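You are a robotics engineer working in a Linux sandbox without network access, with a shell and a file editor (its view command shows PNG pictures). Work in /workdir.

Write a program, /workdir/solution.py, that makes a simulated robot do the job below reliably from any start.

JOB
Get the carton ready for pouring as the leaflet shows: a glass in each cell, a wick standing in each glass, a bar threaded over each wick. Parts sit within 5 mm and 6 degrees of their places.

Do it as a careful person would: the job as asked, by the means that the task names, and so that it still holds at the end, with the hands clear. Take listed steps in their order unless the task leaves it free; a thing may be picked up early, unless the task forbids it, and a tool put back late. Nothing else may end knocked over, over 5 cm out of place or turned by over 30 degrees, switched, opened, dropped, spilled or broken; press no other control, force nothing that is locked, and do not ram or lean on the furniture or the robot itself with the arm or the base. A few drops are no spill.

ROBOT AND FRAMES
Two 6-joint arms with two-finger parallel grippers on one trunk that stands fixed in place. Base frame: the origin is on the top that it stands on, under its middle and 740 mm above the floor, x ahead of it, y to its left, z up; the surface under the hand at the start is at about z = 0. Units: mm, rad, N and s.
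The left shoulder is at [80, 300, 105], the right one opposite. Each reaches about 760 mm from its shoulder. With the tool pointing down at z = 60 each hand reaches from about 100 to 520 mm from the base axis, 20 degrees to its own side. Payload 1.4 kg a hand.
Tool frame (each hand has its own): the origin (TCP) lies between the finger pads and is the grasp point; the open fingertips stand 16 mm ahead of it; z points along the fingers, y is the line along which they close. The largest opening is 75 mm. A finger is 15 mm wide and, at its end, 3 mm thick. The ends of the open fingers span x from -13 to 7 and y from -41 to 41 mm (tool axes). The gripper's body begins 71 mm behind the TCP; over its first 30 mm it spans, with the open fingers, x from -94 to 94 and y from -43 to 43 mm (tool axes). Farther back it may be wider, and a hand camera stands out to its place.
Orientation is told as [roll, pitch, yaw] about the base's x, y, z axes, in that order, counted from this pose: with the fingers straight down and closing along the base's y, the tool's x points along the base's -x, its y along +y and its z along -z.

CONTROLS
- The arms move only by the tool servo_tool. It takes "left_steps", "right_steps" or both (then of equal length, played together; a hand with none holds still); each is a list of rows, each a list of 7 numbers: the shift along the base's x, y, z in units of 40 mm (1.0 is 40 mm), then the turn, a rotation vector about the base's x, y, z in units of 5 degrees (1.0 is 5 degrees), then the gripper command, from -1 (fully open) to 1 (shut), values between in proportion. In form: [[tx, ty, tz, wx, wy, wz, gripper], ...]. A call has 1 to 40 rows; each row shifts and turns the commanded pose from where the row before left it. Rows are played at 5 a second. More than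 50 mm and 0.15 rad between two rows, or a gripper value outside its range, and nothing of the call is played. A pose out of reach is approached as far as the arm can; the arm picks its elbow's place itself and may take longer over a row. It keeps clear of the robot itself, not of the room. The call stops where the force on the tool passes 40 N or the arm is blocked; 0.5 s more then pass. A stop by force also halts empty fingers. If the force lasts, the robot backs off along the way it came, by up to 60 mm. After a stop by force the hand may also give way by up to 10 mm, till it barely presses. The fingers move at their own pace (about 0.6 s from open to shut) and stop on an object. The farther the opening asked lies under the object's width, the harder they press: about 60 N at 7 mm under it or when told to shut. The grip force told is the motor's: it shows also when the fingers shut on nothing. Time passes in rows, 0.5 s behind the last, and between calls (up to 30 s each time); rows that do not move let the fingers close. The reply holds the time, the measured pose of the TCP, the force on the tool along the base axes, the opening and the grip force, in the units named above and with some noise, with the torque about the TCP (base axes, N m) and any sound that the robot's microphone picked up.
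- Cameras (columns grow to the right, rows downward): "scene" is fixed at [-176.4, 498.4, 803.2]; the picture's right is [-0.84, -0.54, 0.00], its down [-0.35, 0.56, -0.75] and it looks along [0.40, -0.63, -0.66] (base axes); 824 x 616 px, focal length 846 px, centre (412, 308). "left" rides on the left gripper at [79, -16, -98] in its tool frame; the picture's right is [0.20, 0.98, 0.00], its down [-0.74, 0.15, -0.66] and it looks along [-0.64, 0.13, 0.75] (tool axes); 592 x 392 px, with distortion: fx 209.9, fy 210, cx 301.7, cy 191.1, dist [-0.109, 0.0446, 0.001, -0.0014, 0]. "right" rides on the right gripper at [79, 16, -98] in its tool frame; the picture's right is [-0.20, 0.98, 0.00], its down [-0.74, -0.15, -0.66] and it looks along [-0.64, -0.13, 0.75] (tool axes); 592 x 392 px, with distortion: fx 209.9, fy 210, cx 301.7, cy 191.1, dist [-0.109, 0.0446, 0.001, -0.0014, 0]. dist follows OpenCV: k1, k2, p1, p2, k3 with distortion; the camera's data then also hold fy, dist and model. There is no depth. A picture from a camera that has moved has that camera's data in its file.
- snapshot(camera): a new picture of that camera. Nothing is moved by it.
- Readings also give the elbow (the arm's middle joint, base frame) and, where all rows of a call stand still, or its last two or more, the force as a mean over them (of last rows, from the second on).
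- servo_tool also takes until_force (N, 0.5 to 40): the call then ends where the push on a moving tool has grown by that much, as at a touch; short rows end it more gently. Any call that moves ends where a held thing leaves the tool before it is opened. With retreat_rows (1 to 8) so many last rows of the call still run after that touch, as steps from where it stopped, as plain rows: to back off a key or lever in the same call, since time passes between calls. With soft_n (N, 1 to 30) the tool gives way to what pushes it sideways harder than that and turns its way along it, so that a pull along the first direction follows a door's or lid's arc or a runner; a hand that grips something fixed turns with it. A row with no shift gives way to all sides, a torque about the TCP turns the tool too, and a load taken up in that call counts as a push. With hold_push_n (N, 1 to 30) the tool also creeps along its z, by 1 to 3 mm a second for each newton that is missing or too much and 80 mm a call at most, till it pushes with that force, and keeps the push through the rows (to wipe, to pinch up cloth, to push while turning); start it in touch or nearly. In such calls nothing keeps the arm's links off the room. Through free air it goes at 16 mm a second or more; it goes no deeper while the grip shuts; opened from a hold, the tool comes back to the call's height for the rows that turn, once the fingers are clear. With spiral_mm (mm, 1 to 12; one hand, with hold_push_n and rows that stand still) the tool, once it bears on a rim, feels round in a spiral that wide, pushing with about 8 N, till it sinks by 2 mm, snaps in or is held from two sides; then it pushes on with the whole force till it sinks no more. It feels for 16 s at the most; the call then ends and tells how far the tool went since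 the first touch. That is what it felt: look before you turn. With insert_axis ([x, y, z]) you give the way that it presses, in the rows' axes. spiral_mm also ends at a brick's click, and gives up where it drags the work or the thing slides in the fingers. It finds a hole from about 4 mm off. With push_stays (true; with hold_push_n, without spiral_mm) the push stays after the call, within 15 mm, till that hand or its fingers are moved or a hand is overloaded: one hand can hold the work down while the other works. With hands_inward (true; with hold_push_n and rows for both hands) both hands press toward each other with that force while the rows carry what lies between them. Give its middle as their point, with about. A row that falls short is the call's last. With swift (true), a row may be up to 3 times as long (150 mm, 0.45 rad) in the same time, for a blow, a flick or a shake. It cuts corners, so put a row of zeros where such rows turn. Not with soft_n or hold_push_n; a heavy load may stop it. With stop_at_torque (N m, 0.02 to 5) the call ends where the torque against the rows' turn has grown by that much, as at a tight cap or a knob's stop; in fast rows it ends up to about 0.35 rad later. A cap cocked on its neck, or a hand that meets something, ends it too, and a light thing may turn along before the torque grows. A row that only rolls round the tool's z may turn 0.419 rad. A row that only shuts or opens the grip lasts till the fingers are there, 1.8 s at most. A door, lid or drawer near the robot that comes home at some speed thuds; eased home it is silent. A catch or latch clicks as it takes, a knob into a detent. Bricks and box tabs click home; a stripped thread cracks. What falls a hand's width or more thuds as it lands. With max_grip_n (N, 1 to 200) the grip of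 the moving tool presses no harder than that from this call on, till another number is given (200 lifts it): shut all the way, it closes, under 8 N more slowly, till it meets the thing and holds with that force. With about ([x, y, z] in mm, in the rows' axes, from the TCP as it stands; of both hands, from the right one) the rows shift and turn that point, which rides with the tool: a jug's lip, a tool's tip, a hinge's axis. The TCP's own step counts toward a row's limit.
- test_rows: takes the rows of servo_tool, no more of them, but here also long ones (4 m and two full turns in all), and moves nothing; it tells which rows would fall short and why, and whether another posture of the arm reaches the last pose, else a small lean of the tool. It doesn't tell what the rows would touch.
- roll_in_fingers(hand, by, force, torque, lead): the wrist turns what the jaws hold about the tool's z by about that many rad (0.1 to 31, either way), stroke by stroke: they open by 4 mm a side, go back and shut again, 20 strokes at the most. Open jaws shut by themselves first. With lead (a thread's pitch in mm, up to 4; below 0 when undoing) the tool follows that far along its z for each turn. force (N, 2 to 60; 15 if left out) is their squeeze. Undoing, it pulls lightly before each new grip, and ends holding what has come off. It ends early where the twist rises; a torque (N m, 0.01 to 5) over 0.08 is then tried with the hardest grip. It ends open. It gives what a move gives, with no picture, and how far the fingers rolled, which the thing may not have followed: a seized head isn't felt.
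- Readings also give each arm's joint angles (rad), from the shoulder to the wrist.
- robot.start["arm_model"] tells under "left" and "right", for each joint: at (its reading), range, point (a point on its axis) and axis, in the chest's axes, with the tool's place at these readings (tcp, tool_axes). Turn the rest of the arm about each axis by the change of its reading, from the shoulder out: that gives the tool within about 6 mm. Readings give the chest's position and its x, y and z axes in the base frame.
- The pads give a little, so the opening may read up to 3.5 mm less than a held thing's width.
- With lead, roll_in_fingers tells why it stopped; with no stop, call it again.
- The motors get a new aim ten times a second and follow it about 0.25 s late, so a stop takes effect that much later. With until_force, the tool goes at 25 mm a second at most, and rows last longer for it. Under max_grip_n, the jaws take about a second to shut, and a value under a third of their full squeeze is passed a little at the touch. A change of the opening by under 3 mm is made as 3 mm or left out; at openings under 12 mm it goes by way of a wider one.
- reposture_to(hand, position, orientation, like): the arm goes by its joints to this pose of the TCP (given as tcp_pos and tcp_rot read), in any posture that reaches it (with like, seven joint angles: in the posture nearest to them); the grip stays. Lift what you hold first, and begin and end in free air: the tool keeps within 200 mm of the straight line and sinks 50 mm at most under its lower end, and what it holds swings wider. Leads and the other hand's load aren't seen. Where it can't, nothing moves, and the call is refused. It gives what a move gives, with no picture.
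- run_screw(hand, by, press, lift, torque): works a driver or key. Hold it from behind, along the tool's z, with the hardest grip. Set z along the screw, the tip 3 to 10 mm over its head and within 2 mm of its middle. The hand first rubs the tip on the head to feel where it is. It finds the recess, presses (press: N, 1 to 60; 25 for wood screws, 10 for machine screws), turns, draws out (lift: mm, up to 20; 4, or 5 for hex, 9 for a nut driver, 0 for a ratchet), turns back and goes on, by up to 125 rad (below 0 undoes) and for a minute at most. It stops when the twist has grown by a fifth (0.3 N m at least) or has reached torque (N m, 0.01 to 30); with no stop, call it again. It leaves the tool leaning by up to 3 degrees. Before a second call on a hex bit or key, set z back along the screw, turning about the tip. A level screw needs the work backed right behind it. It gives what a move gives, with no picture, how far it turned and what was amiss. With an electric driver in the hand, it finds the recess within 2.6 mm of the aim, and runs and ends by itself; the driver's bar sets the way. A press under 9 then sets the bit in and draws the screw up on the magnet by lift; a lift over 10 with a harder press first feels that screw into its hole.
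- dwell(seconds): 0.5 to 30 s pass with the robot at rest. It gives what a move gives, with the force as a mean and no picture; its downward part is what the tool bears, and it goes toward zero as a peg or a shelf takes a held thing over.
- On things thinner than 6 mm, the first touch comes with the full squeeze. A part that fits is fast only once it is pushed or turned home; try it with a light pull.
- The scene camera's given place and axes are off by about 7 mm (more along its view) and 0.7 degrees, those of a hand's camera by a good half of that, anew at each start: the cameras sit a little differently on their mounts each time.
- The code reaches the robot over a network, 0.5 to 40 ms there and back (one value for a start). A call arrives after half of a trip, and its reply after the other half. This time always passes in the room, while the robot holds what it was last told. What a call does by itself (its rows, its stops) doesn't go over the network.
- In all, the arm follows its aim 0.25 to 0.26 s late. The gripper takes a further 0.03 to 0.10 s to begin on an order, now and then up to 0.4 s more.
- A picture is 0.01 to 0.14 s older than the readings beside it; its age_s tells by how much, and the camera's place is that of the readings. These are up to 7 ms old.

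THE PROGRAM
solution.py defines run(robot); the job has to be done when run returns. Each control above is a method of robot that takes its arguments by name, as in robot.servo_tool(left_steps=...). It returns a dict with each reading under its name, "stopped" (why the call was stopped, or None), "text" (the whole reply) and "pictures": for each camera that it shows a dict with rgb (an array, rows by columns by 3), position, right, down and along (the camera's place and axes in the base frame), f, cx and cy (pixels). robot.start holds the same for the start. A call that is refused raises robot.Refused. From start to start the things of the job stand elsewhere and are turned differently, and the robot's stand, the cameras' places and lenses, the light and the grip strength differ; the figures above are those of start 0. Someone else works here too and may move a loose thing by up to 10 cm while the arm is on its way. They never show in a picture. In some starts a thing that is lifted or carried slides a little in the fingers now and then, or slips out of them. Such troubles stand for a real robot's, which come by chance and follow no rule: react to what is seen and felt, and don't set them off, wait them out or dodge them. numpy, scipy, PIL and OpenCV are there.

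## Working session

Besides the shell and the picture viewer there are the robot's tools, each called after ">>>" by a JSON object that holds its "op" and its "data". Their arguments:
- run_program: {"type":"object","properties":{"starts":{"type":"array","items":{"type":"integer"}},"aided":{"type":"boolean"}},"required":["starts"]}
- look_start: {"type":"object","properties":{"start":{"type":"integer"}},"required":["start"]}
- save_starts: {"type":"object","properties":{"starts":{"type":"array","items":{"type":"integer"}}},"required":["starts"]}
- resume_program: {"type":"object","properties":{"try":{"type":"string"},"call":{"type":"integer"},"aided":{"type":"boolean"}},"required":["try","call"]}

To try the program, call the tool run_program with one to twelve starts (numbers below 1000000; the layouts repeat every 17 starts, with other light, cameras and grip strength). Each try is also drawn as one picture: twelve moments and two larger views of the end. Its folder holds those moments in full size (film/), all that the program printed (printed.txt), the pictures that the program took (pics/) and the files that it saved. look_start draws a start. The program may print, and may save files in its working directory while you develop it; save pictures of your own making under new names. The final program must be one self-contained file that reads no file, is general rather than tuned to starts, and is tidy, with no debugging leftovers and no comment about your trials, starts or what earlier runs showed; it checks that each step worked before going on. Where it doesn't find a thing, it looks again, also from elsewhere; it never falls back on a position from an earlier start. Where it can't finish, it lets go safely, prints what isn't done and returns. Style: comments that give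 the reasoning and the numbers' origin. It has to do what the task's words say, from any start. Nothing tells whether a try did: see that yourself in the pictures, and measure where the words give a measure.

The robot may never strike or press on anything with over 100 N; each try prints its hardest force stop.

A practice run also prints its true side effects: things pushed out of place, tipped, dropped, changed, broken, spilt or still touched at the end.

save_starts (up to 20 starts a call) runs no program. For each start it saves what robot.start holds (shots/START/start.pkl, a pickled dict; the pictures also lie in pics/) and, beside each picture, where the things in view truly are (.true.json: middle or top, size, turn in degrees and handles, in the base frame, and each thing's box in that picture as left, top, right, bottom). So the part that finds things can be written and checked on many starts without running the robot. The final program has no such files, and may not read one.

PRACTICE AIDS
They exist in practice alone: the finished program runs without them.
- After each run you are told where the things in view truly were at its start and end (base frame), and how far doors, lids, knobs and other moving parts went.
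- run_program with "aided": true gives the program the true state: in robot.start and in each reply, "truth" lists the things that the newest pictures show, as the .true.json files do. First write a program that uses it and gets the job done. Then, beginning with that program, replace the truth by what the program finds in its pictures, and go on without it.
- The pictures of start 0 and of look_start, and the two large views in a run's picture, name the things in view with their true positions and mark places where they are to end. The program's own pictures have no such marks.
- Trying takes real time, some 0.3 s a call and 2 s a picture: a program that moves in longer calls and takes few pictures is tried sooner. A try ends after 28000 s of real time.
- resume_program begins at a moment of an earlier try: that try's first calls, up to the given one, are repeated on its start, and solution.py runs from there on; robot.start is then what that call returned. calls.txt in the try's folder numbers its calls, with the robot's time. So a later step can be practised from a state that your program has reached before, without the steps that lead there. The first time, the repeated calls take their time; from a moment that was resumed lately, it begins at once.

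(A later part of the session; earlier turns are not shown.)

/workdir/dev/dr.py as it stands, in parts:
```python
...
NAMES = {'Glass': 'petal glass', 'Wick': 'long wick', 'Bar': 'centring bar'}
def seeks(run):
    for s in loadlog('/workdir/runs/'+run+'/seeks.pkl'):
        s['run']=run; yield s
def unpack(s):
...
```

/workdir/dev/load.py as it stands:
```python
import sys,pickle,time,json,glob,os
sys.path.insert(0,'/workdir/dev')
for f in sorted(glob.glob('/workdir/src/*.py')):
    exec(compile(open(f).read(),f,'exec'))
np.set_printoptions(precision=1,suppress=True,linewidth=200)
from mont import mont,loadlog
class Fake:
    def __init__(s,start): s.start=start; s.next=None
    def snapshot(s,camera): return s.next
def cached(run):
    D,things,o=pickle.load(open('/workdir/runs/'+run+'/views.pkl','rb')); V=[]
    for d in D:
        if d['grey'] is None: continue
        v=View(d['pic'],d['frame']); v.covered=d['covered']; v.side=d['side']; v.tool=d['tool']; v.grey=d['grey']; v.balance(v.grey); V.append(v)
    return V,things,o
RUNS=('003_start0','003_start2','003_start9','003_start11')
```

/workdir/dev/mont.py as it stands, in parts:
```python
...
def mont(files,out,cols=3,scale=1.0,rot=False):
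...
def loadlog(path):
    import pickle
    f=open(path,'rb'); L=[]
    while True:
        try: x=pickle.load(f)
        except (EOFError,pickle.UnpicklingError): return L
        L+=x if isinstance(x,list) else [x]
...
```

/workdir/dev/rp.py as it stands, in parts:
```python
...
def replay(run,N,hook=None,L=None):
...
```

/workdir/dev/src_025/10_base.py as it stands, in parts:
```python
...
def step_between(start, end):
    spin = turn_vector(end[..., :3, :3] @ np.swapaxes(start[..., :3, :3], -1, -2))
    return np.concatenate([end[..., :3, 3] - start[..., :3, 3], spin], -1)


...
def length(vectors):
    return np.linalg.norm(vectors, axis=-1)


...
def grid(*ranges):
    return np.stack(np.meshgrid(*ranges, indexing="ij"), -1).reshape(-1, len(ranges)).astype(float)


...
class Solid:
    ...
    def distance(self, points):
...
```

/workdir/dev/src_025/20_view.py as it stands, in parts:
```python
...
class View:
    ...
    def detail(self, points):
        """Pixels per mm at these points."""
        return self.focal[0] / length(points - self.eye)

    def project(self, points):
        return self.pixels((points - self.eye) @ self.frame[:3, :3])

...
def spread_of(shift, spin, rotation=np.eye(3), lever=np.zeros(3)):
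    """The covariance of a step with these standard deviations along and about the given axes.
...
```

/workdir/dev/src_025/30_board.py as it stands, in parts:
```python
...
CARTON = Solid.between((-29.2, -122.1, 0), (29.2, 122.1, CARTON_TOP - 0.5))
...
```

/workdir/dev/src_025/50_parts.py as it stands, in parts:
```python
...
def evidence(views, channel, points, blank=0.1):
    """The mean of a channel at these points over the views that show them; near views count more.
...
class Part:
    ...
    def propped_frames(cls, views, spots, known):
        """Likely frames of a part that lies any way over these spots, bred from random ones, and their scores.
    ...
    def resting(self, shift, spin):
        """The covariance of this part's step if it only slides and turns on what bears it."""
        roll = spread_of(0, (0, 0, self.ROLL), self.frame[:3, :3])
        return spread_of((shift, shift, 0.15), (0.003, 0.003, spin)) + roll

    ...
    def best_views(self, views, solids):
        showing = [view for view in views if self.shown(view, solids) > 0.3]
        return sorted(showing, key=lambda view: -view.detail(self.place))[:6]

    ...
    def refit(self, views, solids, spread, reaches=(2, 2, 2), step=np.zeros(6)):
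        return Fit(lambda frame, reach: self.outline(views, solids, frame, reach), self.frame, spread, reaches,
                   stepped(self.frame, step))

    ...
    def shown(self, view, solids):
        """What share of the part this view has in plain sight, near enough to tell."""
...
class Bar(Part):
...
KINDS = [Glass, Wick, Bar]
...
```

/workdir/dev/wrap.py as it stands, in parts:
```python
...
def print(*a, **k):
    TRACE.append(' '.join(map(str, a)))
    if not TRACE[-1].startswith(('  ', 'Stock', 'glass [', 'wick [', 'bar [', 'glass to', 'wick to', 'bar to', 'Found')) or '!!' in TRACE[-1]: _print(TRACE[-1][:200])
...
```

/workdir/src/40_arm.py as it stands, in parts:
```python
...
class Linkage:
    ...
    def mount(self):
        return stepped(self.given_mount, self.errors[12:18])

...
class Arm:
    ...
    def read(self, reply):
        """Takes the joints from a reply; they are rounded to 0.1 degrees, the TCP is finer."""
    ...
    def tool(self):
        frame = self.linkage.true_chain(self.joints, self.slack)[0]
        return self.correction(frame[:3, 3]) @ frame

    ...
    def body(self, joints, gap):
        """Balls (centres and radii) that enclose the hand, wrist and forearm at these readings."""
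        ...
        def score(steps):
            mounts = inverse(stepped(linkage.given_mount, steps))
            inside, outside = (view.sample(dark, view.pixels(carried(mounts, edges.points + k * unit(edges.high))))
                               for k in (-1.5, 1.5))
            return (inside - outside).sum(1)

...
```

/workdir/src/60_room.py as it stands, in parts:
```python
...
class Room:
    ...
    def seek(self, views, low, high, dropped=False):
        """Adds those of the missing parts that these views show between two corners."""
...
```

```bash
cd /workdir && sed -n '1,75p' runs/030_start3012/trace.txt | cut -c1-190
```

```text
Found [('glass', [-1.1, 210.0, 43.2], 0.0, 0.69), ('glass', [-99.1, 131.1, 43.0], 0.0, 0.62), ('glass', [130.9, 341.6, 43.0], 0.01, 0.44), ('glass', [-107.1, 430.8, 21.5], 1.47, 0.37), ('wic
glass [-99.1 131.1  43. ] right fault inf 
    #37 glass ok at [-99.1 130.9  43. ] moved [ 0.  -0.2 -0. ] tilt 0 yaw -4 err [-0.1 -0.1 -0. ] true tilt 0 yaw 87
      settle (1.5, 2.5, 0.05) calls 1 from [ -1.    1.9 -10.1  -2.9   1.6   0.7] to [-0.9 -0.7 -1.5 -0.9  0.3  0.2] worst 0.8
    #39 glass ok at [-99.  130.8  43. ] moved [ 0.  -0.1 -0. ] tilt 0 yaw -4 err [-0.  -0.2 -0. ] true tilt 0 yaw 87
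      settle (1.5, 1, 0.04) calls 2 from [ -1.4  -0.3 -29.4  -8.1   7.7   0.5] to [ 0.3 -0.5  0.  -0.3  0.6  0.2] worst 0.4
    #42 glass ok at [-99.  130.8  42.9] moved [ 0. -0. -0.] tilt 0 yaw -4 err [-0.  -0.2 -0.1] true tilt 0 yaw 87
    #47 glass ok at [-100.1  129.4   65.4] moved [ 0.1  0.  -0.2] tilt 5 yaw -5 err [ 0.9  0.4 -0.6] true tilt 4 yaw 86
!! call 49 dropping glass [-95. 118.  85.]
A step failed: injected drop
Found [('glass', [-60.0, 150.4, 34.5], 1.46, 0.42)]
    #64 glass ok at [ -1.2 209.8  43.1] moved [-0.2 -0.2 -0.1] tilt 0 yaw 31 err [-0.2 -0.2  0.1] true tilt 0 yaw -58
Stock: []
glass [-60.  150.4  34.5] left fault inf 
    #67 glass LOST at [-60.  150.4  34.5] moved [0. 0. 0.] tilt 84 yaw 98 err [-1.  -0.6  0.5] true tilt 84 yaw 134
A step failed: the glass is not where it should be
Found [('glass', [-60.7, 151.5, 34.5], 1.46, 0.37)]
    #79 glass ok at [ -1.1 209.9  43. ] moved [ 0.1  0.1 -0.1] tilt 0 yaw 32 err [-0.1 -0.1  0. ] true tilt 0 yaw -58
Stock: []
glass [-60.7 151.5  34.5] left fault inf 
    #81 glass ok at [-60.7 151.4  34.6] moved [-0.  -0.1  0.1] tilt 84 yaw 85 err [-1.7  0.4  0.6] true tilt 84 yaw 134
      settle (1.5, 2.5, 0.05) calls 3 from [ -1.3  -2.  -11.3   1.5   1.1  -1.2] to [ 0.7 -1.2  2.1  0.5 -0.7  0.1] worst 0.9
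    #85 glass LOST at [-60.7 151.4  34.6] moved [0. 0. 0.] tilt 84 yaw 85 err [-1.7  0.4  0.6] true tilt 84 yaw 134
A step failed: the glass is not where it should be
Found [('glass', [-60.3, 151.6, 34.5], 1.46, 0.33)]
    #97 glass ok at [ -1.4 210.   42.9] moved [-0.3  0.1 -0.2] tilt 1 yaw 31 err [-0.4  0.  -0.1] true tilt 0 yaw -58
    #97 glass ok at [-106.5  430.1   21.6] moved [ 0.5 -0.7  0. ] tilt 84 yaw 144 err [ 0.5 -0.9  0.6] true tilt 84 yaw 172
Stock: []
glass [-60.3 151.6  34.5] left fault inf 
    #99 glass ok at [-60.3 151.6  34.6] moved [-0.1 -0.1  0.1] tilt 84 yaw 91 err [-1.3  0.6  0.6] true tilt 84 yaw 134
      settle (1.5, 2.5, 0.05) calls 1 from [  1.7  -2.3 -10.8   1.1   0.7  -0.9] to [-0.7 -0.7  0.8 -0.1  0.1 -0.3] worst 0.6
    #101 glass LOST at [-60.3 151.6  34.6] moved [0. 0. 0.] tilt 84 yaw 91 err [-1.3  0.6  0.6] true tilt 84 yaw 134
A step failed: the glass is not where it should be
Found [('glass', [-60.4, 151.2, 34.5], 1.46, 0.38)]
    #113 glass ok at [ -1.1 209.9  42.9] moved [ 0.3 -0.1  0. ] tilt 0 yaw 31 err [-0.1 -0.1 -0.1] true tilt 0 yaw -58
Stock: []
glass [-60.4 151.2  34.5] left fault inf 
    #115 glass ok at [-60.3 151.   34.6] moved [ 0.1 -0.2  0. ] tilt 84 yaw 99 err [-1.3 -0.   0.6] true tilt 84 yaw 134
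      settle (1.5, 2.5, 0.05) calls 1 from [  1.9  -2.5 -10.6   1.3   1.1  -1.3] to [-1.   0.2 -1.1  0.2  0.4 -0.3] worst 0.7
    #117 glass ok at [-60.3 151.   34.6] moved [-0. -0.  0.] tilt 84 yaw 100 err [-1.3 -0.   0.6] true tilt 84 yaw 134
      settle (1.5, 1, 0.04) calls 7 from [ -0.9   0.4 -49.2   8.5   6.7  -0.2] to [-1.2  0.  -5.3  1.9  0.8 -1. ] worst 5.3
A step failed: the left arm is held up at the glass
Found [('glass', [-60.3, 150.9, 34.6], 1.46, 0.38)]
    #137 glass ok at [ -1.1 210.1  42.8] moved [ 0.1  0.2 -0.1] tilt 0 yaw 32 err [-0.1  0.1 -0.2] true tilt 0 yaw -59
Stock: []
glass [-60.3 150.9  34.6] left fault inf 
    #139 glass ok at [-60.2 150.8  34.6] moved [ 0.1 -0.1  0.1] tilt 84 yaw 100 err [-1.2 -0.2  0.6] true tilt 84 yaw 134
      settle (1.5, 2.5, 0.05) calls 2 from [-0.1 -4.  -3.6 -0.9  0.4 -1. ] to [-1.3  0.6  0.3  1.  -0.6 -0.5] worst 1.0
    #142 glass ok at [-60.2 150.8  34.6] moved [-0. -0.  0.] tilt 84 yaw 100 err [-1.2 -0.2  0.6] true tilt 84 yaw 134
      settle (1.5, 1, 0.04) calls 7 from [ -0.6   1.2 -48.2  11.    7.3  -0.1] to [ 0.5 -0.3 -5.3  2.1  0.3 -0.9] worst 5.3
A step failed: the left arm is held up at the glass
Found [('glass', [-60.4, 151.0, 34.5], 1.46, 0.36)]
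    #162 glass ok at [ -1.3 209.6  42.9] moved [-0.2 -0.5  0. ] tilt 0 yaw 32 err [-0.3 -0.4 -0.1] true tilt 0 yaw -59
Stock: []
glass [-60.4 151.   34.5] left fault inf 
    #164 glass LOST at [-60.4 151.   34.5] moved [0. 0. 0.] tilt 84 yaw 98 err [-1.4  0.   0.5] true tilt 84 yaw 134
A step failed: the glass is not where it should be
Found [('glass', [-60.3, 150.7, 34.6], 1.46, 0.37)]
    #176 glass ok at [ -1.4 210.2  43. ] moved [-0.1  0.6  0.1] tilt 1 yaw 31 err [-0.4  0.2 -0. ] true tilt 0 yaw -59
    #176 glass ok at [130.3 342.   43. ] moved [-0.6  0.4 -0. ] tilt 1 yaw 14 err [-0.7  0.  -0. ] true tilt 0 yaw 104
Stock: []
glass [-60.3 150.7  34.6] left fault inf 
    #178 glass ok at [-60.2 150.6  34.6] moved [ 0.  -0.1  0. ] tilt 84 yaw 98 err [-1.2 -0.4  0.6] true tilt 84 yaw 134
      settle (1.5, 2.5, 0.05) calls 1 from [ 0.2 -1.  -7.5  1.9  1.7 -0.9] to [ 0.  -0.8  1.2 -0.3 -0.4 -0. ] worst 0.5
    #180 glass LOST at [-60.2 150.6  34.6] moved [0. 0. 0.] tilt 84 yaw 98 err [-1.2 -0.4  0.6] true tilt 84 yaw 134
A step failed: the glass is not where it should be
Found [('glass', [-60.5, 151.3, 34.5], 1.46, 0.34)]
    #192 glass ok at [ -1.2 209.7  43. ] moved [ 0.2 -0.5  0. ] tilt 0 yaw 31 err [-0.2 -0.3 -0. ] true tilt 0 yaw -59
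Stock: []
glass [-60.5 151.3  34.5] left fault inf 
    #194 glass LOST at [-60.5 151.3  34.5] moved [0. 0. 0.] tilt 84 yaw 95 err [-1.5  0.3  0.5] true tilt 84 yaw 134
A step failed: the glass is not where it should be
Found [('glass', [-60.4, 151.4, 34.6], 1.46, 0.36)]
    #206 glass ok at [ -1.2 209.9  42.9] moved [ 0.   0.2 -0. ] tilt 0 yaw 31 err [-0.2 -0.1 -0.1] true tilt 0 yaw -59
Stock: []
```

```bash
cd /workdir && export OMP_NUM_THREADS=1 && cat dev/rp.py dev/mont.py; python3 - <<'EOF'
exec(open('/workdir/dev/load.py').read())
L=loadlog('runs/030_start3012/log.pkl')
def img(i):
    p=list(L[i][2]['pictures'].values())[0]; im=p['rgb'] if p['rgb'] is not None else cv2.imdecode(p['png'],1); return cv2.resize(np.asarray(im)[...,::-1],(592,392))
I=[img(i) for i in (67,81,85,117,64,63)]
cv2.imwrite('/tmp/m.png',np.vstack([np.hstack(I[k:k+2]) for k in (0,2,4)]))
for i in range(115,126): r=L[i][2]; print(i,L[i][0],r.get('left_joint angles'),r.get('left_contact_force'),r.get('left_tcp_pos'))
EOF
```

```text
# replay(run,N): replays with the run's own code up to call N; gives G, job
import sys,pickle,os,glob,cv2,numpy as np
sys.path.insert(0,'/workdir/dev'); from mont import mont,loadlog
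class End(BaseException): pass
def replay(run,N,hook=None,L=None):
    d='/workdir/runs/'+run
    G={'__name__':'sol'}; exec(compile(open(d+'/solution.py').read(),'sol','exec'),G)
    L=L or loadlog(d+'/log.pkl')
    class Replay:
        class Refused(Exception): pass
        def __init__(s): s.start=L[0][2]; s.i=0
        def __getattr__(s,name):
            def call(**k):
                s.i+=1
                if s.i>N: raise End
                n,kk,r=L[s.i]; assert n==name,(s.i,n,name)
                if r.get('pictures'): r=dict(r,pictures={c:dict(p,rgb=cv2.imdecode(p['png'],1)) for c,p in r['pictures'].items()})
                return r
            return call
    R=Replay(); J=[]; oi=G['Job'].__init__
    def init(self,robot): J.append(self); oi(self,robot)
    G['Job'].__init__=init; G['_print']=lambda *a,**k:None
    if hook: hook(G,R,J)
    try: G['run'](R)
    except End: pass
    return G,J[0],L
import sys,cv2,numpy as np
def mont(files,out,cols=3,scale=1.0,rot=False):
    ims=[]
    for f in files:
        im=cv2.imread(f) if isinstance(f,str) else f.copy()
        if rot: im=im[::-1,::-1].copy()
        if scale!=1: im=cv2.resize(im,None,fx=scale,fy=scale,interpolation=cv2.INTER_CUBIC if scale>1 else cv2.INTER_AREA)
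        if isinstance(f,str): cv2.putText(im,f.split('/')[-1][:-4],(4,14),0,0.5,(0,255,255),1)
        ims.append(im)
    h=max(i.shape[0] for i in ims); w=max(i.shape[1] for i in ims)
    rows=(len(ims)+cols-1)//cols
    M=np.zeros((rows*h,cols*w,3),np.uint8)
    for k,i in enumerate(ims): M[k//cols*h:k//cols*h+i.shape[0],k%cols*w:k%cols*w+i.shape[1]]=i
    cv2.imwrite(out,M)
def loadlog(path):
    import pickle
    f=open(path,'rb'); L=[]
    while True:
        try: x=pickle.load(f)
        except (EOFError,pickle.UnpicklingError): return L
        L+=x if isinstance(x,list) else [x]
if __name__=='__main__':
    mont(sys.argv[4:],sys.argv[1],int(sys.argv[2]),float(sys.argv[3]))
115 snapshot None None None
116 servo_tool [0.782, 0.588, 0.0, 1.25, 1.253, 0.984, -1.511] [-1.2, 0.7, -0.3] [324.3, -40.6, 81.2]
117 snapshot None None None
118 servo_tool [0.785, 0.707, 0.0, 1.216, 1.267, 0.997, -1.497] [-0.2, 0.5, 1.9] [324.4, -40.1, 40.3]
119 servo_tool [0.784, 0.702, 0.0, 1.227, 1.258, 0.991, -1.506] [0.1, 1.0, 3.6] [324.3, -40.0, 39.9]
120 servo_tool [0.782, 0.695, 0.0, 1.241, 1.246, 0.991, -1.506] [-0.8, 1.3, 2.9] [324.8, -39.5, 39.4]
121 servo_tool [0.78, 0.696, 0.0, 1.239, 1.248, 0.99, -1.513] [-0.9, 1.7, 2.3] [325.2, -39.1, 39.3]
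122 servo_tool [0.778, 0.698, 0.0, 1.239, 1.248, 0.983, -1.513] [-1.1, 1.8, 2.5] [324.8, -39.5, 39.3]
123 servo_tool [0.782, 0.689, 0.0, 1.251, 1.232, 0.986, -1.496] [0.2, 2.5, 4.5] [324.1, -40.3, 39.3]
124 servo_tool [0.784, 0.691, 0.0, 1.248, 1.236, 0.99, -1.501] [-1.6, 2.6, 1.4] [324.2, -40.2, 39.2]
125 reposture_to [0.782, 0.689, 0.0, 1.25, 1.236, 0.988, -1.501] [-0.8, 0.9, 1.3] [324.5, -39.8, 39.4]
```

View /tmp/m.png

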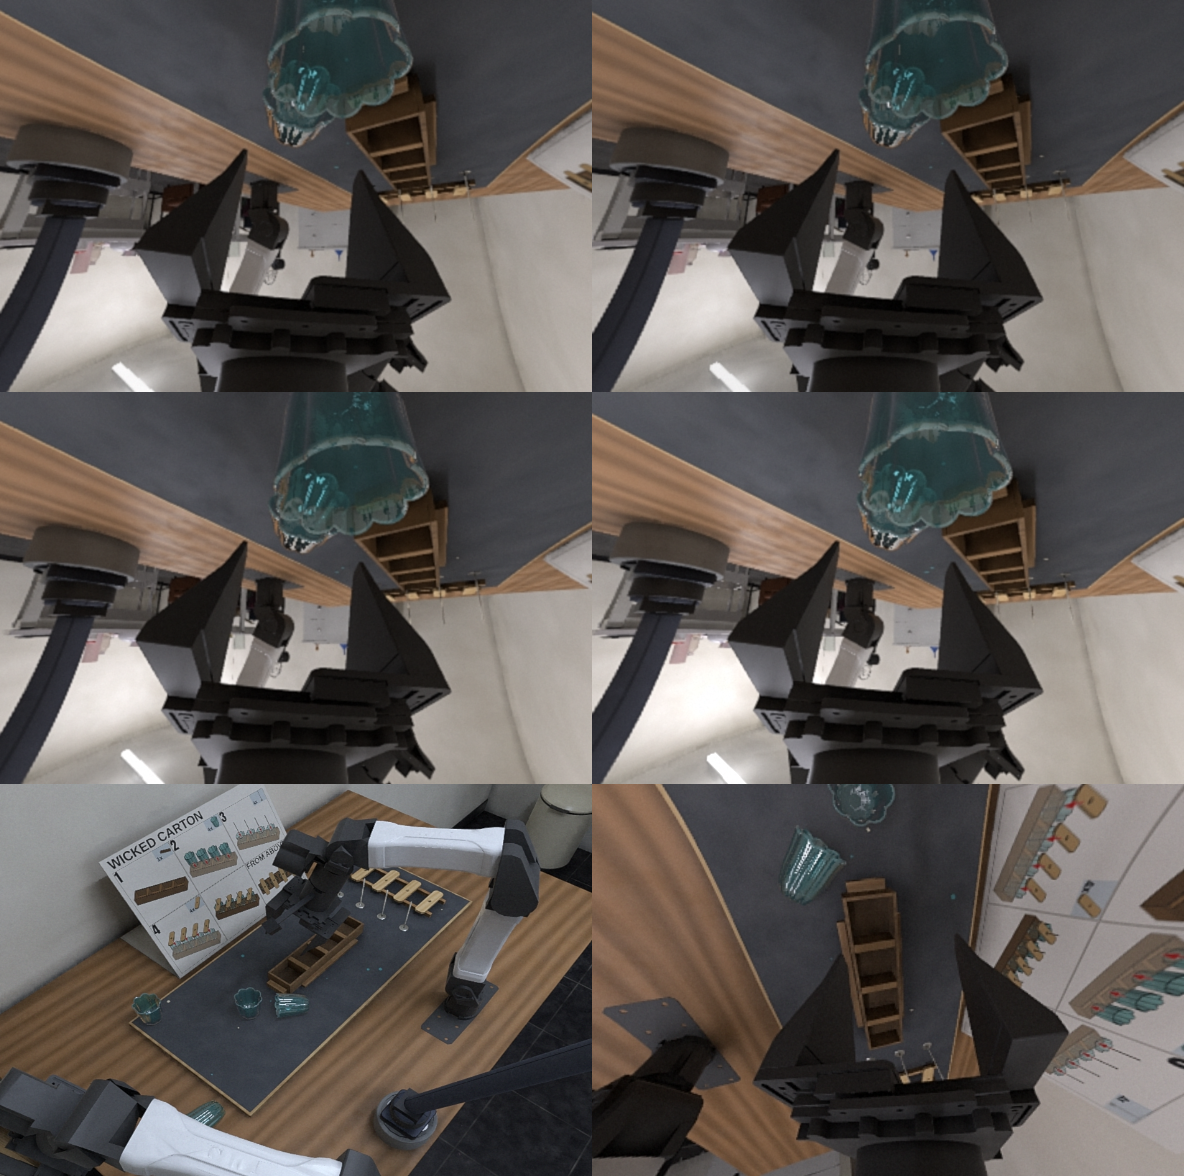

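```bash
cd /workdir && export OMP_NUM_THREADS=1 && python3 - <<'EOF'
import sys; sys.path.insert(0,'dev')
from rp import *
G,job,L=replay('030_start3012',124)
np.set_printoptions(precision=1,suppress=True,linewidth=200)
arm=job.arms[0]; c,r=arm.body(arm.joints,arm.gap); tool=arm.tool
for p in job.parts[:]:
    for s in p.solids:
        d=s.distance(c)-r; i=np.argsort(d)[:3]
        if d[i[0]]<12: print(p,p.place,[(round(d[k],1),r[k],G['carried'](np.linalg.inv(tool),c[k][None])[0].round().tolist(),c[k].round().tolist()) for k in i])
for s in [G['BOARD'],G['CARTON']]+G['STOPS']: d=s.distance(c)-r; print(d.min(), r[d.argmin()])
print(tool.round(2), arm.linkage.mount[:3,3])
EOF
grep -v "^    #\|^      settle" runs/030_start3009/trace.txt | cut -c1-150 | sed -n '28,60p'
```

```text
glass [ -1.1 209.9  42.9] [(np.float64(10.8), np.int64(17), [-5.0, -10.0, -70.0], [-29.0, 200.0, 101.0]), (np.float64(11.1), np.int64(17), [-5.0, 10.0, -70.0], [-14.0, 186.0, 101.0]), (np.float64(13.9), np.int64(17), [-5.0, 31.0, -70.0], [1.0, 172.0, 101.0])]
glass [-60.3 151.   34.6] [(np.float64(10.8), np.int64(0), [7.0, -37.0, -5.0], [-66.0, 198.0, 40.0]), (np.float64(11.1), np.int64(0), [7.0, -37.0, 2.0], [-69.0, 195.0, 34.0]), (np.float64(12.1), np.int64(0), [-3.0, -38.0, 9.0], [-77.0, 187.0, 34.0])]
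9.799694160706878 0
6.340780574494261 0
44.069809059910334 0
1.9580382919885153 0
[[  0.6   0.7  -0.4 -44.4]
 [  0.6  -0.7  -0.4 166.5]
 [ -0.6   0.   -0.8  40.4]
 [  0.    0.    0.    1. ]] [  77.3  -16.7 -102.9]
!! call 362 dropping wick [  28. -194.   85.]
A step failed: injected drop
Found [('wick', [32.1, -195.4, 59.1], 0.0, 0.56)]
Stock: [('glass', [0.2, 93.5, 46.0], 0.7), ('glass', [-0.1, -31.4, 45.9], 0.5), ('glass', [0.7, 32.2, 45.9], 0.1), ('wick', [0.4, 93.0, 69.0], 0.0), (
wick [  32.1 -195.4   59.1] right fault inf 
wick to [ 0.4 31.6 69. ]
wick [  89.7 -195.    59. ] right fault inf 
wick to [ -0.1 -31.2  69. ]
Stock: [('glass', [0.1, 93.5, 46.0], 0.6), ('glass', [-0.1, -31.5, 45.8], 0.6), ('glass', [0.6, 32.2, 45.9], 0.1), ('wick', [0.1, 92.7, 69.1], 0.3), (
bar [ -89.5 -294.9   27.9] right fault inf 
bar to [  0.4 -92.5  79. ]
bar [ -30.  -294.9   28. ] right fault inf 
!! call 519 dropping bar [-39. -50. 133.]
A step failed: injected drop
Stock: [('glass', [0.1, 93.8, 46.0], 0.6), ('glass', [-0.1, -31.5, 45.7], 0.8), ('glass', [0.5, 32.3, 45.8], 0.2), ('wick', [0.3, 92.6, 69.1], 0.3), (
bar [  29.8 -294.8   28.2] right fault inf 
!! call 587 dropping bar [  78. -186.   96.]
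A step failed: injected drop
Found [('bar', [76.0, -188.9, 16.0], 0.0, 0.73)]
Stock: [('glass', [0.1, 93.8, 46.0], 0.6), ('glass', [0.1, -31.2, 45.8], 0.6), ('glass', [0.5, 32.3, 45.8], 0.2), ('wick', [0.3, 92.6, 69.1], 0.3), ('
bar [  76.  -188.9   16. ] right fault inf 
bar to [  0.1 -31.   79. ]
bar [  89.7 -294.9   28.3] right fault inf 
bar to [ 0.6 31.8 79. ]
Found [('bar', [-34.8, -52.6, 52.4], 1.08, 0.4)]
Stock: [('glass', [0.1, 93.8, 46.0], 0.6), ('glass', [0.1, -31.2, 45.8], 0.6), ('glass', [0.5, 32.3, 45.8], 0.2), ('wick', [0.3, 92.6, 69.1], 0.3), ('
A step failed: no arm can take the bar
Stock: [('glass', [0.2, 93.8, 46.0], 1.0), ('glass', [0.2, -31.5, 45.8], 1.1), ('glass', [0.7, 32.3, 45.8], 1.0), ('wick', [0.2, 93.0, 69.1], 0.5), ('
Stock: [('glass', [0.1, 93.5, 46.0], 0.4), ('glass', [0.2, -31.5, 45.8], 1.1), ('glass', [0.2, 32.8, 46.1], 1.0), ('wick', [0.3, 92.6, 69.3], 0.4), ('
Stock: [('glass', [0.1, 93.5, 46.0], 0.5), ('glass', [0.3, -31.6, 45.8], 1.3), ('glass', [0.8, 32.1, 45.9], 1.0), ('wick', [0.2, 92.7, 69.2], 0.4), ('
Stock: [('glass', [-0.0, 93.5, 45.8], 0.5), ('glass', [0.2, -31.3, 45.8], 0.7), ('glass', [1.0, 32.0, 45.8], 0.7), ('wick', [0.2, 92.7, 69.1], 0.4), (
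Stock: [('glass', [-0.1, 93.5, 45.8], 0.8), ('glass', [0.3, -31.7, 45.7], 0.9), ('glass', [1.1, 32.2, 45.8], 0.7), ('wick', [0.2, 92.6, 69.2], 0.3), (
Stock: [('glass', [0.1, 93.8, 45.8], 1.2), ('glass', [0.2, -31.4, 45.8], 1.2), ('glass', [0.8, 32.9, 46.0], 0.8), ('wick', [0.4, 92.6, 69.2], 0.4), ('
```

View /workdir/runs/030_start3009/film.png

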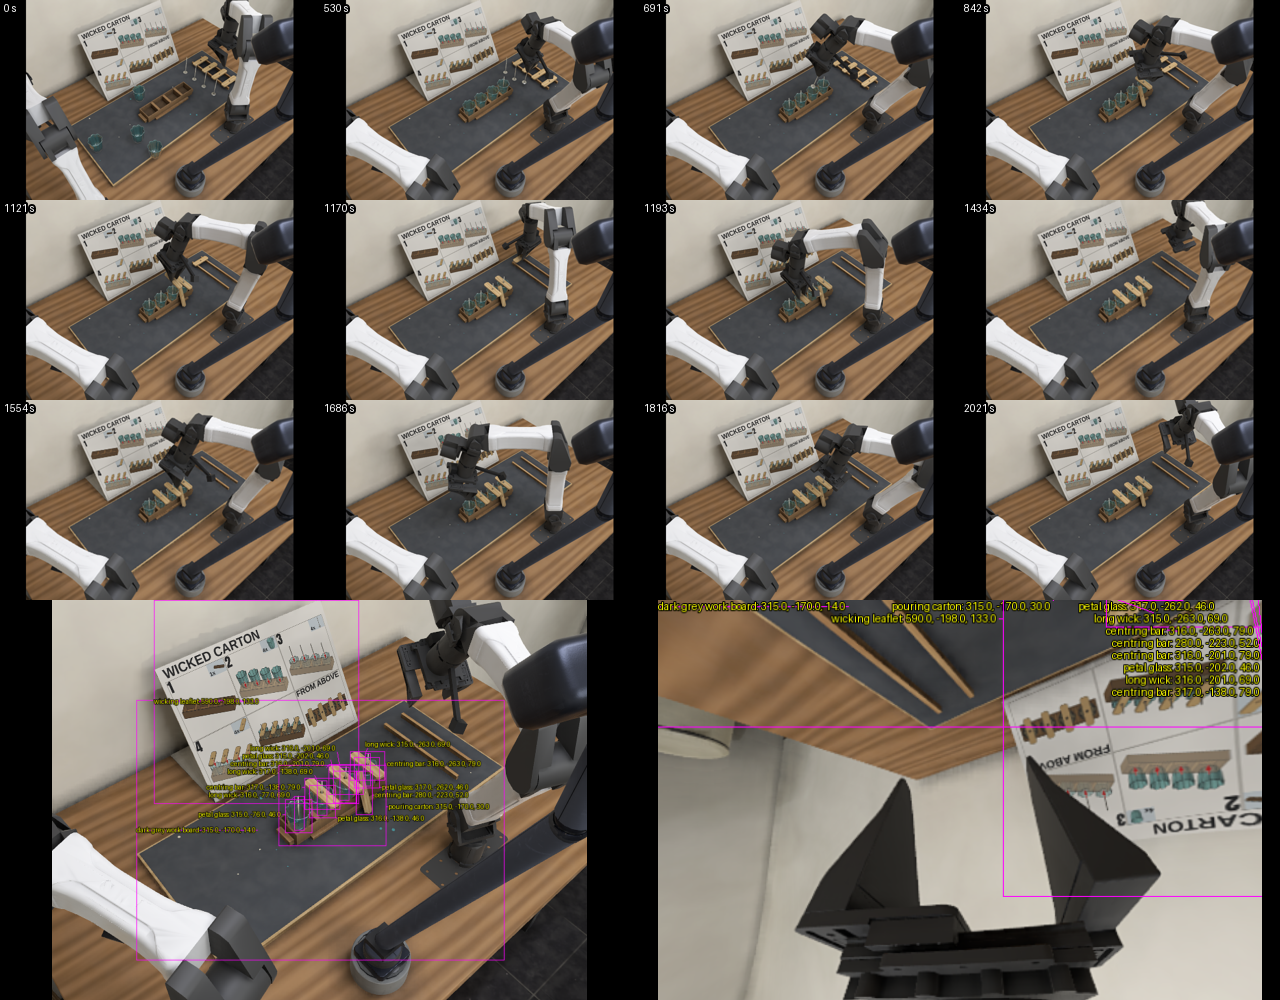

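```bash
cd /workdir && cat dev/dr.py dev/dr2.py; ls dev/drops; sed -n '1,135p' src/20_view.py
```

```text
exec(open('/workdir/dev/load.py').read())
NAMES = {'Glass': 'petal glass', 'Wick': 'long wick', 'Bar': 'centring bar'}
def seeks(run):
    for s in loadlog('/workdir/runs/'+run+'/seeks.pkl'):
        s['run']=run; yield s
def unpack(s):
    V=[]
    for d in s['views']:
        v=View(dict(rgb=cv2.imdecode(d['png'],1),f=d['focal'][0],fy=d['focal'][1],cx=d['centre'][0],cy=d['centre'][1],dist=d['distortion']),d['frame']); v.covered=cv2.imdecode(d['covered'],0); v.balance(d['grey']); V.append(v)
    room=Job.__new__(Job); room.parts=[globals()[k](f) for k,f in s['parts']]; room.leaflet=Solid(*s['leaflet']); room.unseen=[]
    missing={}
    for t in s['truth']:
        for k,nm in NAMES.items():
            if t['name']==nm:
                p=np.array(t['centre'])-s['origin']
                if min([length(q.place-p) for q in room.parts if type(q).__name__==k]+[99])>8: missing[k]=(p,t['tilt'],t['yaw'])
    return V,room,missing
if __name__=='__main__':
    for run in sys.argv[1:]:
        for s in seeks(run):
            V,room,missing=unpack(s); print('==',run,s['n'],len(V),'views',s['dropped'],missing); t=time.time()
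            room.seek(V,s['low'],s['high'],s['dropped']); print('   %.0f s'%(time.time()-t))
def show(V,parts,out='pics/a.png',S=150,solids=[]):
    IM=[]
    for p in parts:
        vs=sorted([v for v in V if v.shows(v.project(p.place))],key=lambda v:-v.detail(p.place))[:5]
        for v in vs:
            size=int(np.clip(S*v.detail(p.place),60,330)); sc=300/size; px=np.round(v.project(p.place))
            im=cv2.resize(cv2.getRectSubPix(v.rgb[...,::-1].copy(),(size+1,size+1),tuple(map(float,px))),None,fx=sc,fy=sc,interpolation=cv2.INTER_CUBIC)[:300,:300].copy()
            for e in p.edges(carried(inverse(p.frame),v.eye[None])[0]):
                pts,sl,found,w,soft=v.measure(e.placed(p.frame),2,solids)
                for q,f,k in zip(v.project(pts),found,w):
                    q=(q-px+size/2+.5)*sc-.5; cv2.circle(im,(int(round(q[0])),int(round(q[1]))),1,(0,255,0) if abs(f)<1 and k>.2 else (0,0,255),-1)
            IM.append(im)
        IM+=[np.zeros((300,300,3),np.uint8)]*(5-len(vs))
    mont(IM,out,5)
exec(open('/workdir/dev/dr.py').read().split("if __name__")[0])
_f=Part.fit; CAND=[]
def fit(self,views,spread,solids):
    vs=self.best_views(views,solids)
    if not vs: return False
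    f=self.refit(vs,solids,spread,(4,3,2,2)); ok=_f(self,views,spread,solids)
    if ok: CAND.append((self,f.merit,self.score(views,self.frame[None])[0],len(vs)))
    return ok
Part.fit=fit
_p=print
for run in sys.argv[1:]:
    for s in seeks(run):
        V,room,missing=unpack(s); CAND.clear(); n=len(room.parts)
        print=lambda *a:None; room.seek(V,s['low'],s['high'],s['dropped']); print=_p
        _p('==',run,s['n'],len(V),{k:(v[0].round().tolist(),round(v[1]),round(v[2])) for k,v in missing.items()})
        seen=[]
        for p,m,sc,nv in sorted(CAND,key=lambda c:-c[0].merit):
            if p.merit==0: continue
            k=type(p).__name__; key=(k,tuple((p.place/6).round()),tuple((p.frame[:3,2]*3).round()))
            if key in seen: continue
            seen.append(key)
            e=length(missing[k][0]-p.place) if k in missing else -1
            _p('   %s %s err %.0f tilt %.0f share %.2f fit %.2f score %.2f merit %.2f nv %d %s'%(k,p.place.round(),e,np.degrees(tilt_of(p.frame)),p.share,m,sc,p.merit,nv,'*'*(p in room.parts)),flush=True)
# ------------------------------------------------------------------------------------------------
# Pictures, and fitting known outlines to them
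# ------------------------------------------------------------------------------------------------

class Edges:
    """Points on edges, with the edge's direction and the side on which the channel is higher.

    In the channel "colour" any change counts.  With ridge, the points lie on a thin line that is
    higher than both of its sides.  A soft edge is known only to so many mm.
    """

    def __init__(self, points, along, high, channel="warm", ridge=False, soft=0):
        self.points = np.asarray(points, float)
        self.along = np.broadcast_to(along, self.points.shape)
        self.high = np.broadcast_to(high, self.points.shape)
        self.kind = self.channel, self.ridge, self.soft = channel, ridge, soft

    @classmethod
    def line(cls, start, end, high, spacing, trim=2.5, **kind):
        start, end = np.array(start, float), np.array(end, float)
        span = length(end - start)
        places = np.linspace(trim, span - trim, max(2, int(span / spacing)))
        return cls(start + np.outer(places, unit(end - start)), unit(end - start), high, **kind)

    @classmethod
    def loop(cls, corners, inward, spacing, **kind):
        """A level polygon, given anticlockwise; inward is 1 if its inside is higher, else -1."""
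        corners = np.array(corners, float)
        return cls.join([cls.line(a, b, inward * np.cross(Z, unit(b - a)), spacing, **kind)
                         for a, b in zip(corners, np.roll(corners, -1, 0))])

    @classmethod
    def join(cls, parts):
        return cls(*(np.concatenate([getattr(part, name) for part in parts])
                     for name in ("points", "along", "high")), *parts[0].kind)

    def placed(self, frame):
        rotation = frame[:3, :3].T
        return Edges(carried(frame, self.points), self.along @ rotation, self.high @ rotation, *self.kind)

    def only(self, keep):
        return Edges(self.points[keep], self.along[keep], self.high[keep], *self.kind)


def rectangle(x0, x1, y0, y1, z):
    return [(x0, y0, z), (x1, y0, z), (x1, y1, z), (x0, y1, z)]


class View:
    """One picture with its camera's frame; `covered` marks the pixels of the camera's own hand."""

    def __init__(self, picture, frame):
        self.rgb = np.asarray(picture["rgb"])
        self.focal = np.array([picture["f"], picture.get("fy", picture["f"])])
        self.centre = np.array([picture["cx"], picture["cy"]])
        self.distortion = np.asarray(picture.get("dist", np.zeros(5)), float)
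        self.frame = frame
        self.covered = np.zeros(self.rgb.shape[:2], np.uint8)
        self.channels = {}

    @property
    def eye(self):
        return self.frame[:3, 3]

    def pixels(self, local):
        """Where points given in the camera's own axes appear; those behind it land far outside."""
        depth = np.maximum(local[..., 2], 1e-3)
        x, y = np.clip(local[..., 0] / depth, -4, 4), np.clip(local[..., 1] / depth, -4, 4)
        x = np.where(local[..., 2] < 10, 4, x)
        k1, k2, p1, p2, k3 = self.distortion
        r2 = x * x + y * y
        gain = 1 + r2 * (k1 + r2 * (k2 + r2 * k3))
        bent = [x * gain + 2 * p1 * x * y + p2 * (r2 + 2 * x * x),
                y * gain + p1 * (r2 + 2 * y * y) + 2 * p2 * x * y]
        return np.stack(bent, -1) * self.focal + self.centre

    def detail(self, points):
        """Pixels per mm at these points."""
        return self.focal[0] / length(points - self.eye)

    def project(self, points):
        return self.pixels((points - self.eye) @ self.frame[:3, :3])

    def sample(self, image, pixels):
        """Bilinear samples of an image, or of the channel with that name."""
        image = self.channels[image] if isinstance(image, str) else image
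        count = pixels.size // 2
        # cv2.remap wants a map of under 32767 columns and rows.
        flat = np.zeros((count // 1024 + 1, 1024, 2), np.float32)
        flat.reshape(-1, 2)[:count] = pixels.reshape(-1, 2)
        values = cv2.remap(image, flat, None, cv2.INTER_LINEAR, borderMode=cv2.BORDER_REPLICATE)
        return values.reshape((-1,) + image.shape[2:])[:count].reshape(pixels.shape[:-1] + image.shape[2:])

    def shows(self, pixels, margin=3):
        height, width = self.covered.shape
        inside = ((pixels >= margin) & (pixels <= [width - 1 - margin, height - 1 - margin])).all(-1)
        return inside & (self.sample(self.covered, pixels) == 0)

    def cover(self, points, margin):
        """Marks the convex outline of these points, widened by so many pixels, as hidden."""
        pixels = np.clip(self.project(points), -2000, 2000)
        outline = cv2.convexHull(np.round(pixels).astype(np.int32))
        cv2.fillConvexPoly(self.covered, outline, 1)
        if margin:
            cv2.polylines(self.covered, [outline], True, 1, 2 * margin)

    def balance(self, grey):
        """Makes the channels, with colours told as multiples of the board's dark grey.

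        That takes out exposure and colour cast.  Edges are sought in linear light (gamma 2.2),
        in which the lens's blur does not shift them.
        """
        self.grey = grey
        red, green, blue = np.moveaxis(self.rgb / np.asarray(grey, np.float32), -1, 0).astype(np.float32)
        total = red + green + blue + 0.3
        wood, teal = (cv2.GaussianBlur(1.5 * excess / total, (0, 0), 0.8) for excess in (red - blue, green - red))

        # Highlights streak a glass; closing the gaps leaves only its outline.
        body = cv2.morphologyEx(teal, cv2.MORPH_CLOSE, cv2.getStructuringElement(cv2.MORPH_ELLIPSE, (7, 7)))

        def thin(image, size):
            return cv2.morphologyEx(image, cv2.MORPH_TOPHAT, np.ones((size, size), np.uint8))

        def likeness(image, low, high, blur):
            return cv2.GaussianBlur(np.clip((image - low) / (high - low), 0, 1), (0, 0), blur)

        self.channels = {
            "warm": (red ** 2.2 - blue ** 2.2) / 2.2,
            "light": ((red + green + blue) / 3) ** 2.2 / 2.2,
            "colour": np.dstack([red, green, blue]) ** 2.2 / 2.2,
            "grey": (red + green + blue) / 3,
            "blue": blue,
            "pale": blue ** 2.2 / 2.2,
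            "wood": wood,
            "teal": 4 * np.clip(body, -0.02, 0.07),
```

```bash
cd /workdir && export OMP_NUM_THREADS=1 && sed -n '135,150p' src/20_view.py; cat > /tmp/b1.py <<'EOF'
__name__='x'; exec(open('/workdir/dev/dr.py').read())
S=list(seeks('030_start3009')); best=None
for s in S:
    V,room,missing=unpack(s)
    if 'Bar' not in missing or not s['dropped']: continue
    n=len(room.parts); t=time.time(); room.seek(V,s['low'],s['high'],True)
    print(s['n'],len(V),s['low'],missing,[(p.place,round(p.merit,2)) for p in room.parts[n:]],'%.0f'%(time.time()-t),flush=True)
    for p in room.parts[n:]:
        if length(p.place-[-35,-53,52])<5: best=p.frame
pickle.dump(best,open('/tmp/best.pkl','wb'))
EOF
python3 /tmp/b1.py
```

```text
            "teal": 4 * np.clip(body, -0.02, 0.07),
            # From 0 to 1, how much a pixel looks like each thing.  Glass reads 0.1 to 0.2 in teal and
            # its rim 0.3 to 0.8 over its sides in blue; a wick reads 1 over its sides; a bar reads 2
            # to 2.5 in green, the table 1.5; paper reads 2.5 in blue.
            "glass": likeness(body, 0.02, 0.08, 1),
            "rim": likeness(thin(blue, 5), 0.12, 0.4, 1) * likeness(teal, -0.04, 0.02, 1),
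            "wick": likeness(cv2.dilate(thin(np.minimum(red, 2 * blue - red), 9), None), 0.3, 0.7, 0.7),
            "bar": likeness(np.minimum(green, 12 * wood), 1.4, 2, 1),
            "paper": likeness(blue, 1.4, 2, 1),
        }

    def measure(self, edges, reach, solids=()):
        """Seeks each visible edge point up to `reach` pixels to either side.

        Returns the points, how many pixels the edge moves per mm that they move, how many pixels
        off it was found, a weight from 0 (no edge there) to 1, and whether it is soft.  For a
534 5 [-211.  -219.2] {'Bar': (array([-35., -53.,  52.]), 62, -17.0)} [] 3
602 5 [ -92.4 -355.9] {'Bar': (array([  76., -189.,   16.]), 0, -67.0)} [(array([  76. , -188.9,   16. ]), np.float64(0.73))] 4
735 5 [-104.1 -314.8] {'Bar': (array([-35., -53.,  52.]), 62, -17.0)} [(array([-34.8, -52.6,  52.4]), np.float64(0.4))] 3
745 5 [-204.8 -222.6] {'Bar': (array([-35., -53.,  52.]), 62, -17.0)} [] 3
790 5 [-260.7 -184.3] {'Bar': (array([-35., -53.,  52.]), 62, -17.0)} [] 3
```

```bash
cd /workdir && export OMP_NUM_THREADS=1 && cat > /tmp/b2.py <<'EOF'
__name__='x'; exec(open('/workdir/dev/dr.py').read())
S=list(seeks('030_start3009')); F=pickle.load(open('/tmp/best.pkl','rb')); np.set_printoptions(precision=2); print(F)
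IM=[]
for s in S:
    if s['n'] not in (534,745,790,735): continue
    V,room,missing=unpack(s); p=Bar(F.copy()); solids=[CARTON,room.leaflet]+[x for q in room.parts for x in q.solids]
    print(s['n'],'score',Bar.score(V,F[None],2)*1.6,Bar.score(V,F[None]),'core',evidence(V,'bar',F[None,:3,3],2),'shown',[round(p.shown(v,solids),2) for v in V],'detail',[round(v.detail(p.place),2) for v in V])
    spots=grid(np.arange(s['low'][0],s['high'][0],4),np.arange(s['low'][1],s['high'][1],4),[0])
    fr,sc=Bar.propped_frames(V,spots,room.parts); d=length(fr[:,:3,3]-p.place); near=d<8
    print('   bred',len(fr),'top',np.sort(sc)[::-1][[0,50,500,2000]],'near',near.sum(),sc[near].max(initial=0))
    vs=p.best_views(V,solids)
    if vs:
        f=p.refit(vs,solids,p.resting(3,.1)+spread_of(3,.08),(4,3,2,2)); print('   fit share %.2f count %d merit %.2f'%(f.share,f.count,f.merit),step_between(F,f.frame))
    for v in V:
        px=np.round(v.project(p.place)); size=int(np.clip(130*v.detail(p.place),60,330))
        a=cv2.resize(cv2.getRectSubPix(v.rgb[...,::-1].copy(),(size,size),tuple(map(float,np.clip(px,0,[v.rgb.shape[1]-1,v.rgb.shape[0]-1])))),(230,230),interpolation=cv2.INTER_CUBIC)
        IM.append(a)
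mont(IM,'/tmp/m.png',5)
EOF
python3 /tmp/b2.py
```

```text
[[ -0.6    0.27  -0.75 -34.8 ]
 [  0.18  -0.87  -0.46 -52.65]
 [ -0.78  -0.42   0.47  52.45]
 [  0.     0.     0.     1.  ]]
534 score [0.54] [0.48] core [0.25] shown [np.float64(1.0), np.float64(0.58), np.float64(0.92), np.float64(1.0), np.float64(1.0)] detail [np.float64(0.99), np.float64(0.88), np.float64(0.85), np.float64(0.93), np.float64(0.74)]
   bred 15000 top [0.95 0.91 0.74 0.55] near 335 0.5923272922246989
   fit share 0.87 count 508 merit 0.76 [ 0.15  0.12  0.24  0.   -0.    0.  ]
735 score [0.69] [0.63] core [0.61] shown [np.float64(1.0), np.float64(0.0), np.float64(0.83), np.float64(1.0), np.float64(0.92)] detail [np.float64(1.03), np.float64(1.12), np.float64(0.77), np.float64(0.86), np.float64(0.74)]
   bred 15000 top [1.03 0.97 0.87 0.66] near 422 0.736302618546892
   fit share 0.88 count 399 merit 0.79 [ 0.   -0.    0.01 -0.   -0.    0.  ]
745 score [0.38] [0.33] core [0.24] shown [np.float64(0.67), np.float64(1.0), np.float64(1.0), np.float64(1.0), np.float64(0.92)] detail [np.float64(0.87), np.float64(0.94), np.float64(0.84), np.float64(0.94), np.float64(0.74)]
   bred 15000 top [1.08 1.02 0.78 0.63] near 0 0.0
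   fit share 0.89 count 459 merit 0.78 [ 0.19  0.04  0.29  0.01 -0.    0.01]
790 score [0.45] [0.42] core [0.28] shown [np.float64(0.25), np.float64(0.92), np.float64(0.83), np.float64(1.0), np.float64(0.5)] detail [np.float64(0.87), np.float64(0.84), np.float64(0.79), np.float64(1.03), np.float64(0.74)]
   bred 15000 top [0.94 0.91 0.79 0.62] near 1 0.4120773930347339
   fit share 0.83 count 328 merit 0.71 [-0.34  0.8   1.48  0.01 -0.01  0.01]
```

View /tmp/m.png

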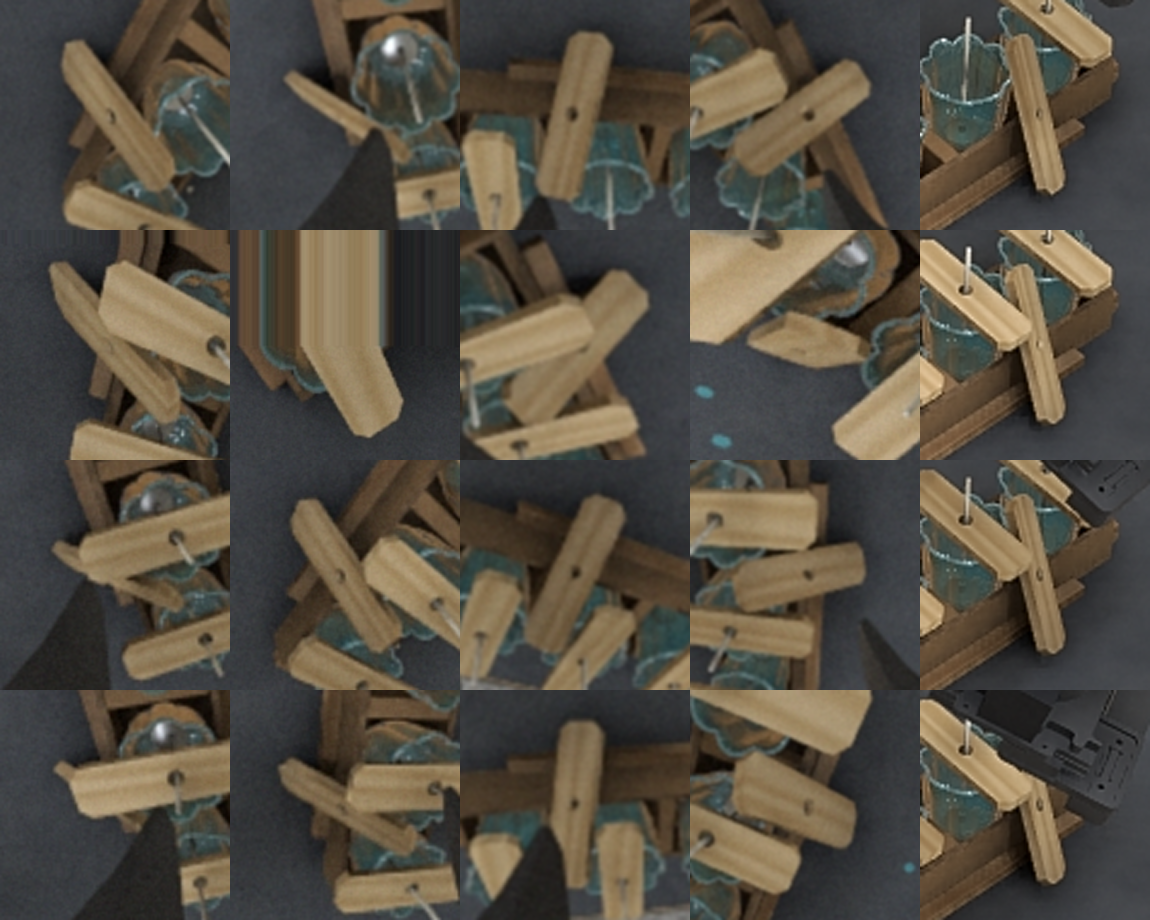

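```bash
cd /workdir && export OMP_NUM_THREADS=1 && cat > dev/dr3.py <<'EOF'
# dr3.py half: success of the search on all stored drop cases
__name__='x'; exec(open('/workdir/dev/dr.py').read())
runs=sorted(os.path.basename(os.path.dirname(f)) for f in glob.glob('/workdir/runs/*/seeks.pkl') if os.path.basename(os.path.dirname(f))>='018')
runs=[r for r in runs if r!='025_start300044']
if len(sys.argv)>2: exec(open(sys.argv[2]).read())
k=0
for run in runs[int(sys.argv[1])::2]:
    seen={}
    for s in seeks(run):
        if not s['dropped']: continue
        V,room,missing=unpack(s)
        kinds=[K.__name__ for K in KINDS if sum(isinstance(p,K) for p in room.parts)<4]
        key=str({k:(missing[k][0]/5).round() for k in kinds if k in missing}); seen[key]=seen.get(key,0)+1
        if seen[key]>4: continue
        n=len(room.parts); t=time.time(); room.seek(V,s['low'],s['high'],True)
        T=[np.array(t['centre'])-s['origin'] for t in s['truth']]
        for kd in kinds:
            new=[p for p in room.parts[n:] if type(p).__name__==kd]
            T=[np.array(t['centre'])-s['origin'] for t in s['truth'] if t['name']==NAMES[kd]]
            e=[min([length(p.place-x) for x in T]+[999]) for p in new]
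            st='none' if not new else 'ok' if max(e)<5 else 'WRONG'
            print(run,s['n'],kd,st,missing[kd][0].round().tolist() if kd in missing else None,missing[kd][1] if kd in missing else '',[(round(x,1),round(float(p.merit),2)) for x,p in zip(e,new)],flush=True)
EOF
cat > dev/bench3.sh <<'EOF'
export OMP_NUM_THREADS=1; cd /workdir
python3 dev/dr3.py 0 $2 > /tmp/a.txt 2>&1 & python3 dev/dr3.py 1 $2 > /tmp/b.txt 2>&1; wait; cat /tmp/a.txt /tmp/b.txt | sort > /tmp/dr3_$1.txt
awk '{c[$3" "$4]++} END{for(k in c) print k,c[k]}' /tmp/dr3_$1.txt | sort | tr '\n' ';'; echo; grep -v " ok " /tmp/dr3_$1.txt | cut -c1-150
EOF
time sh dev/bench3.sh base
```

```text
Bar none 3;Bar ok 27;Glass ok 26;Wick none 4;Wick ok 20;
020_start63 661 Wick none [1.0, -31.0, 69.0] 1 []
020_start68 560 Wick none [0.0, 31.0, 69.0] 0 []
020_start68 605 Wick none [0.0, 31.0, 69.0] 0 []
020_start73 391 Wick none [151.0, -6.0, 33.0] 77 []
030_start3009 534 Bar none [-35.0, -53.0, 52.0] 62 []
030_start3009 745 Bar none [-35.0, -53.0, 52.0] 62 []
030_start3009 790 Bar none [-35.0, -53.0, 52.0] 62 []
real	3m12.121s
user	5m54.083s
sys	0m1.961s
```

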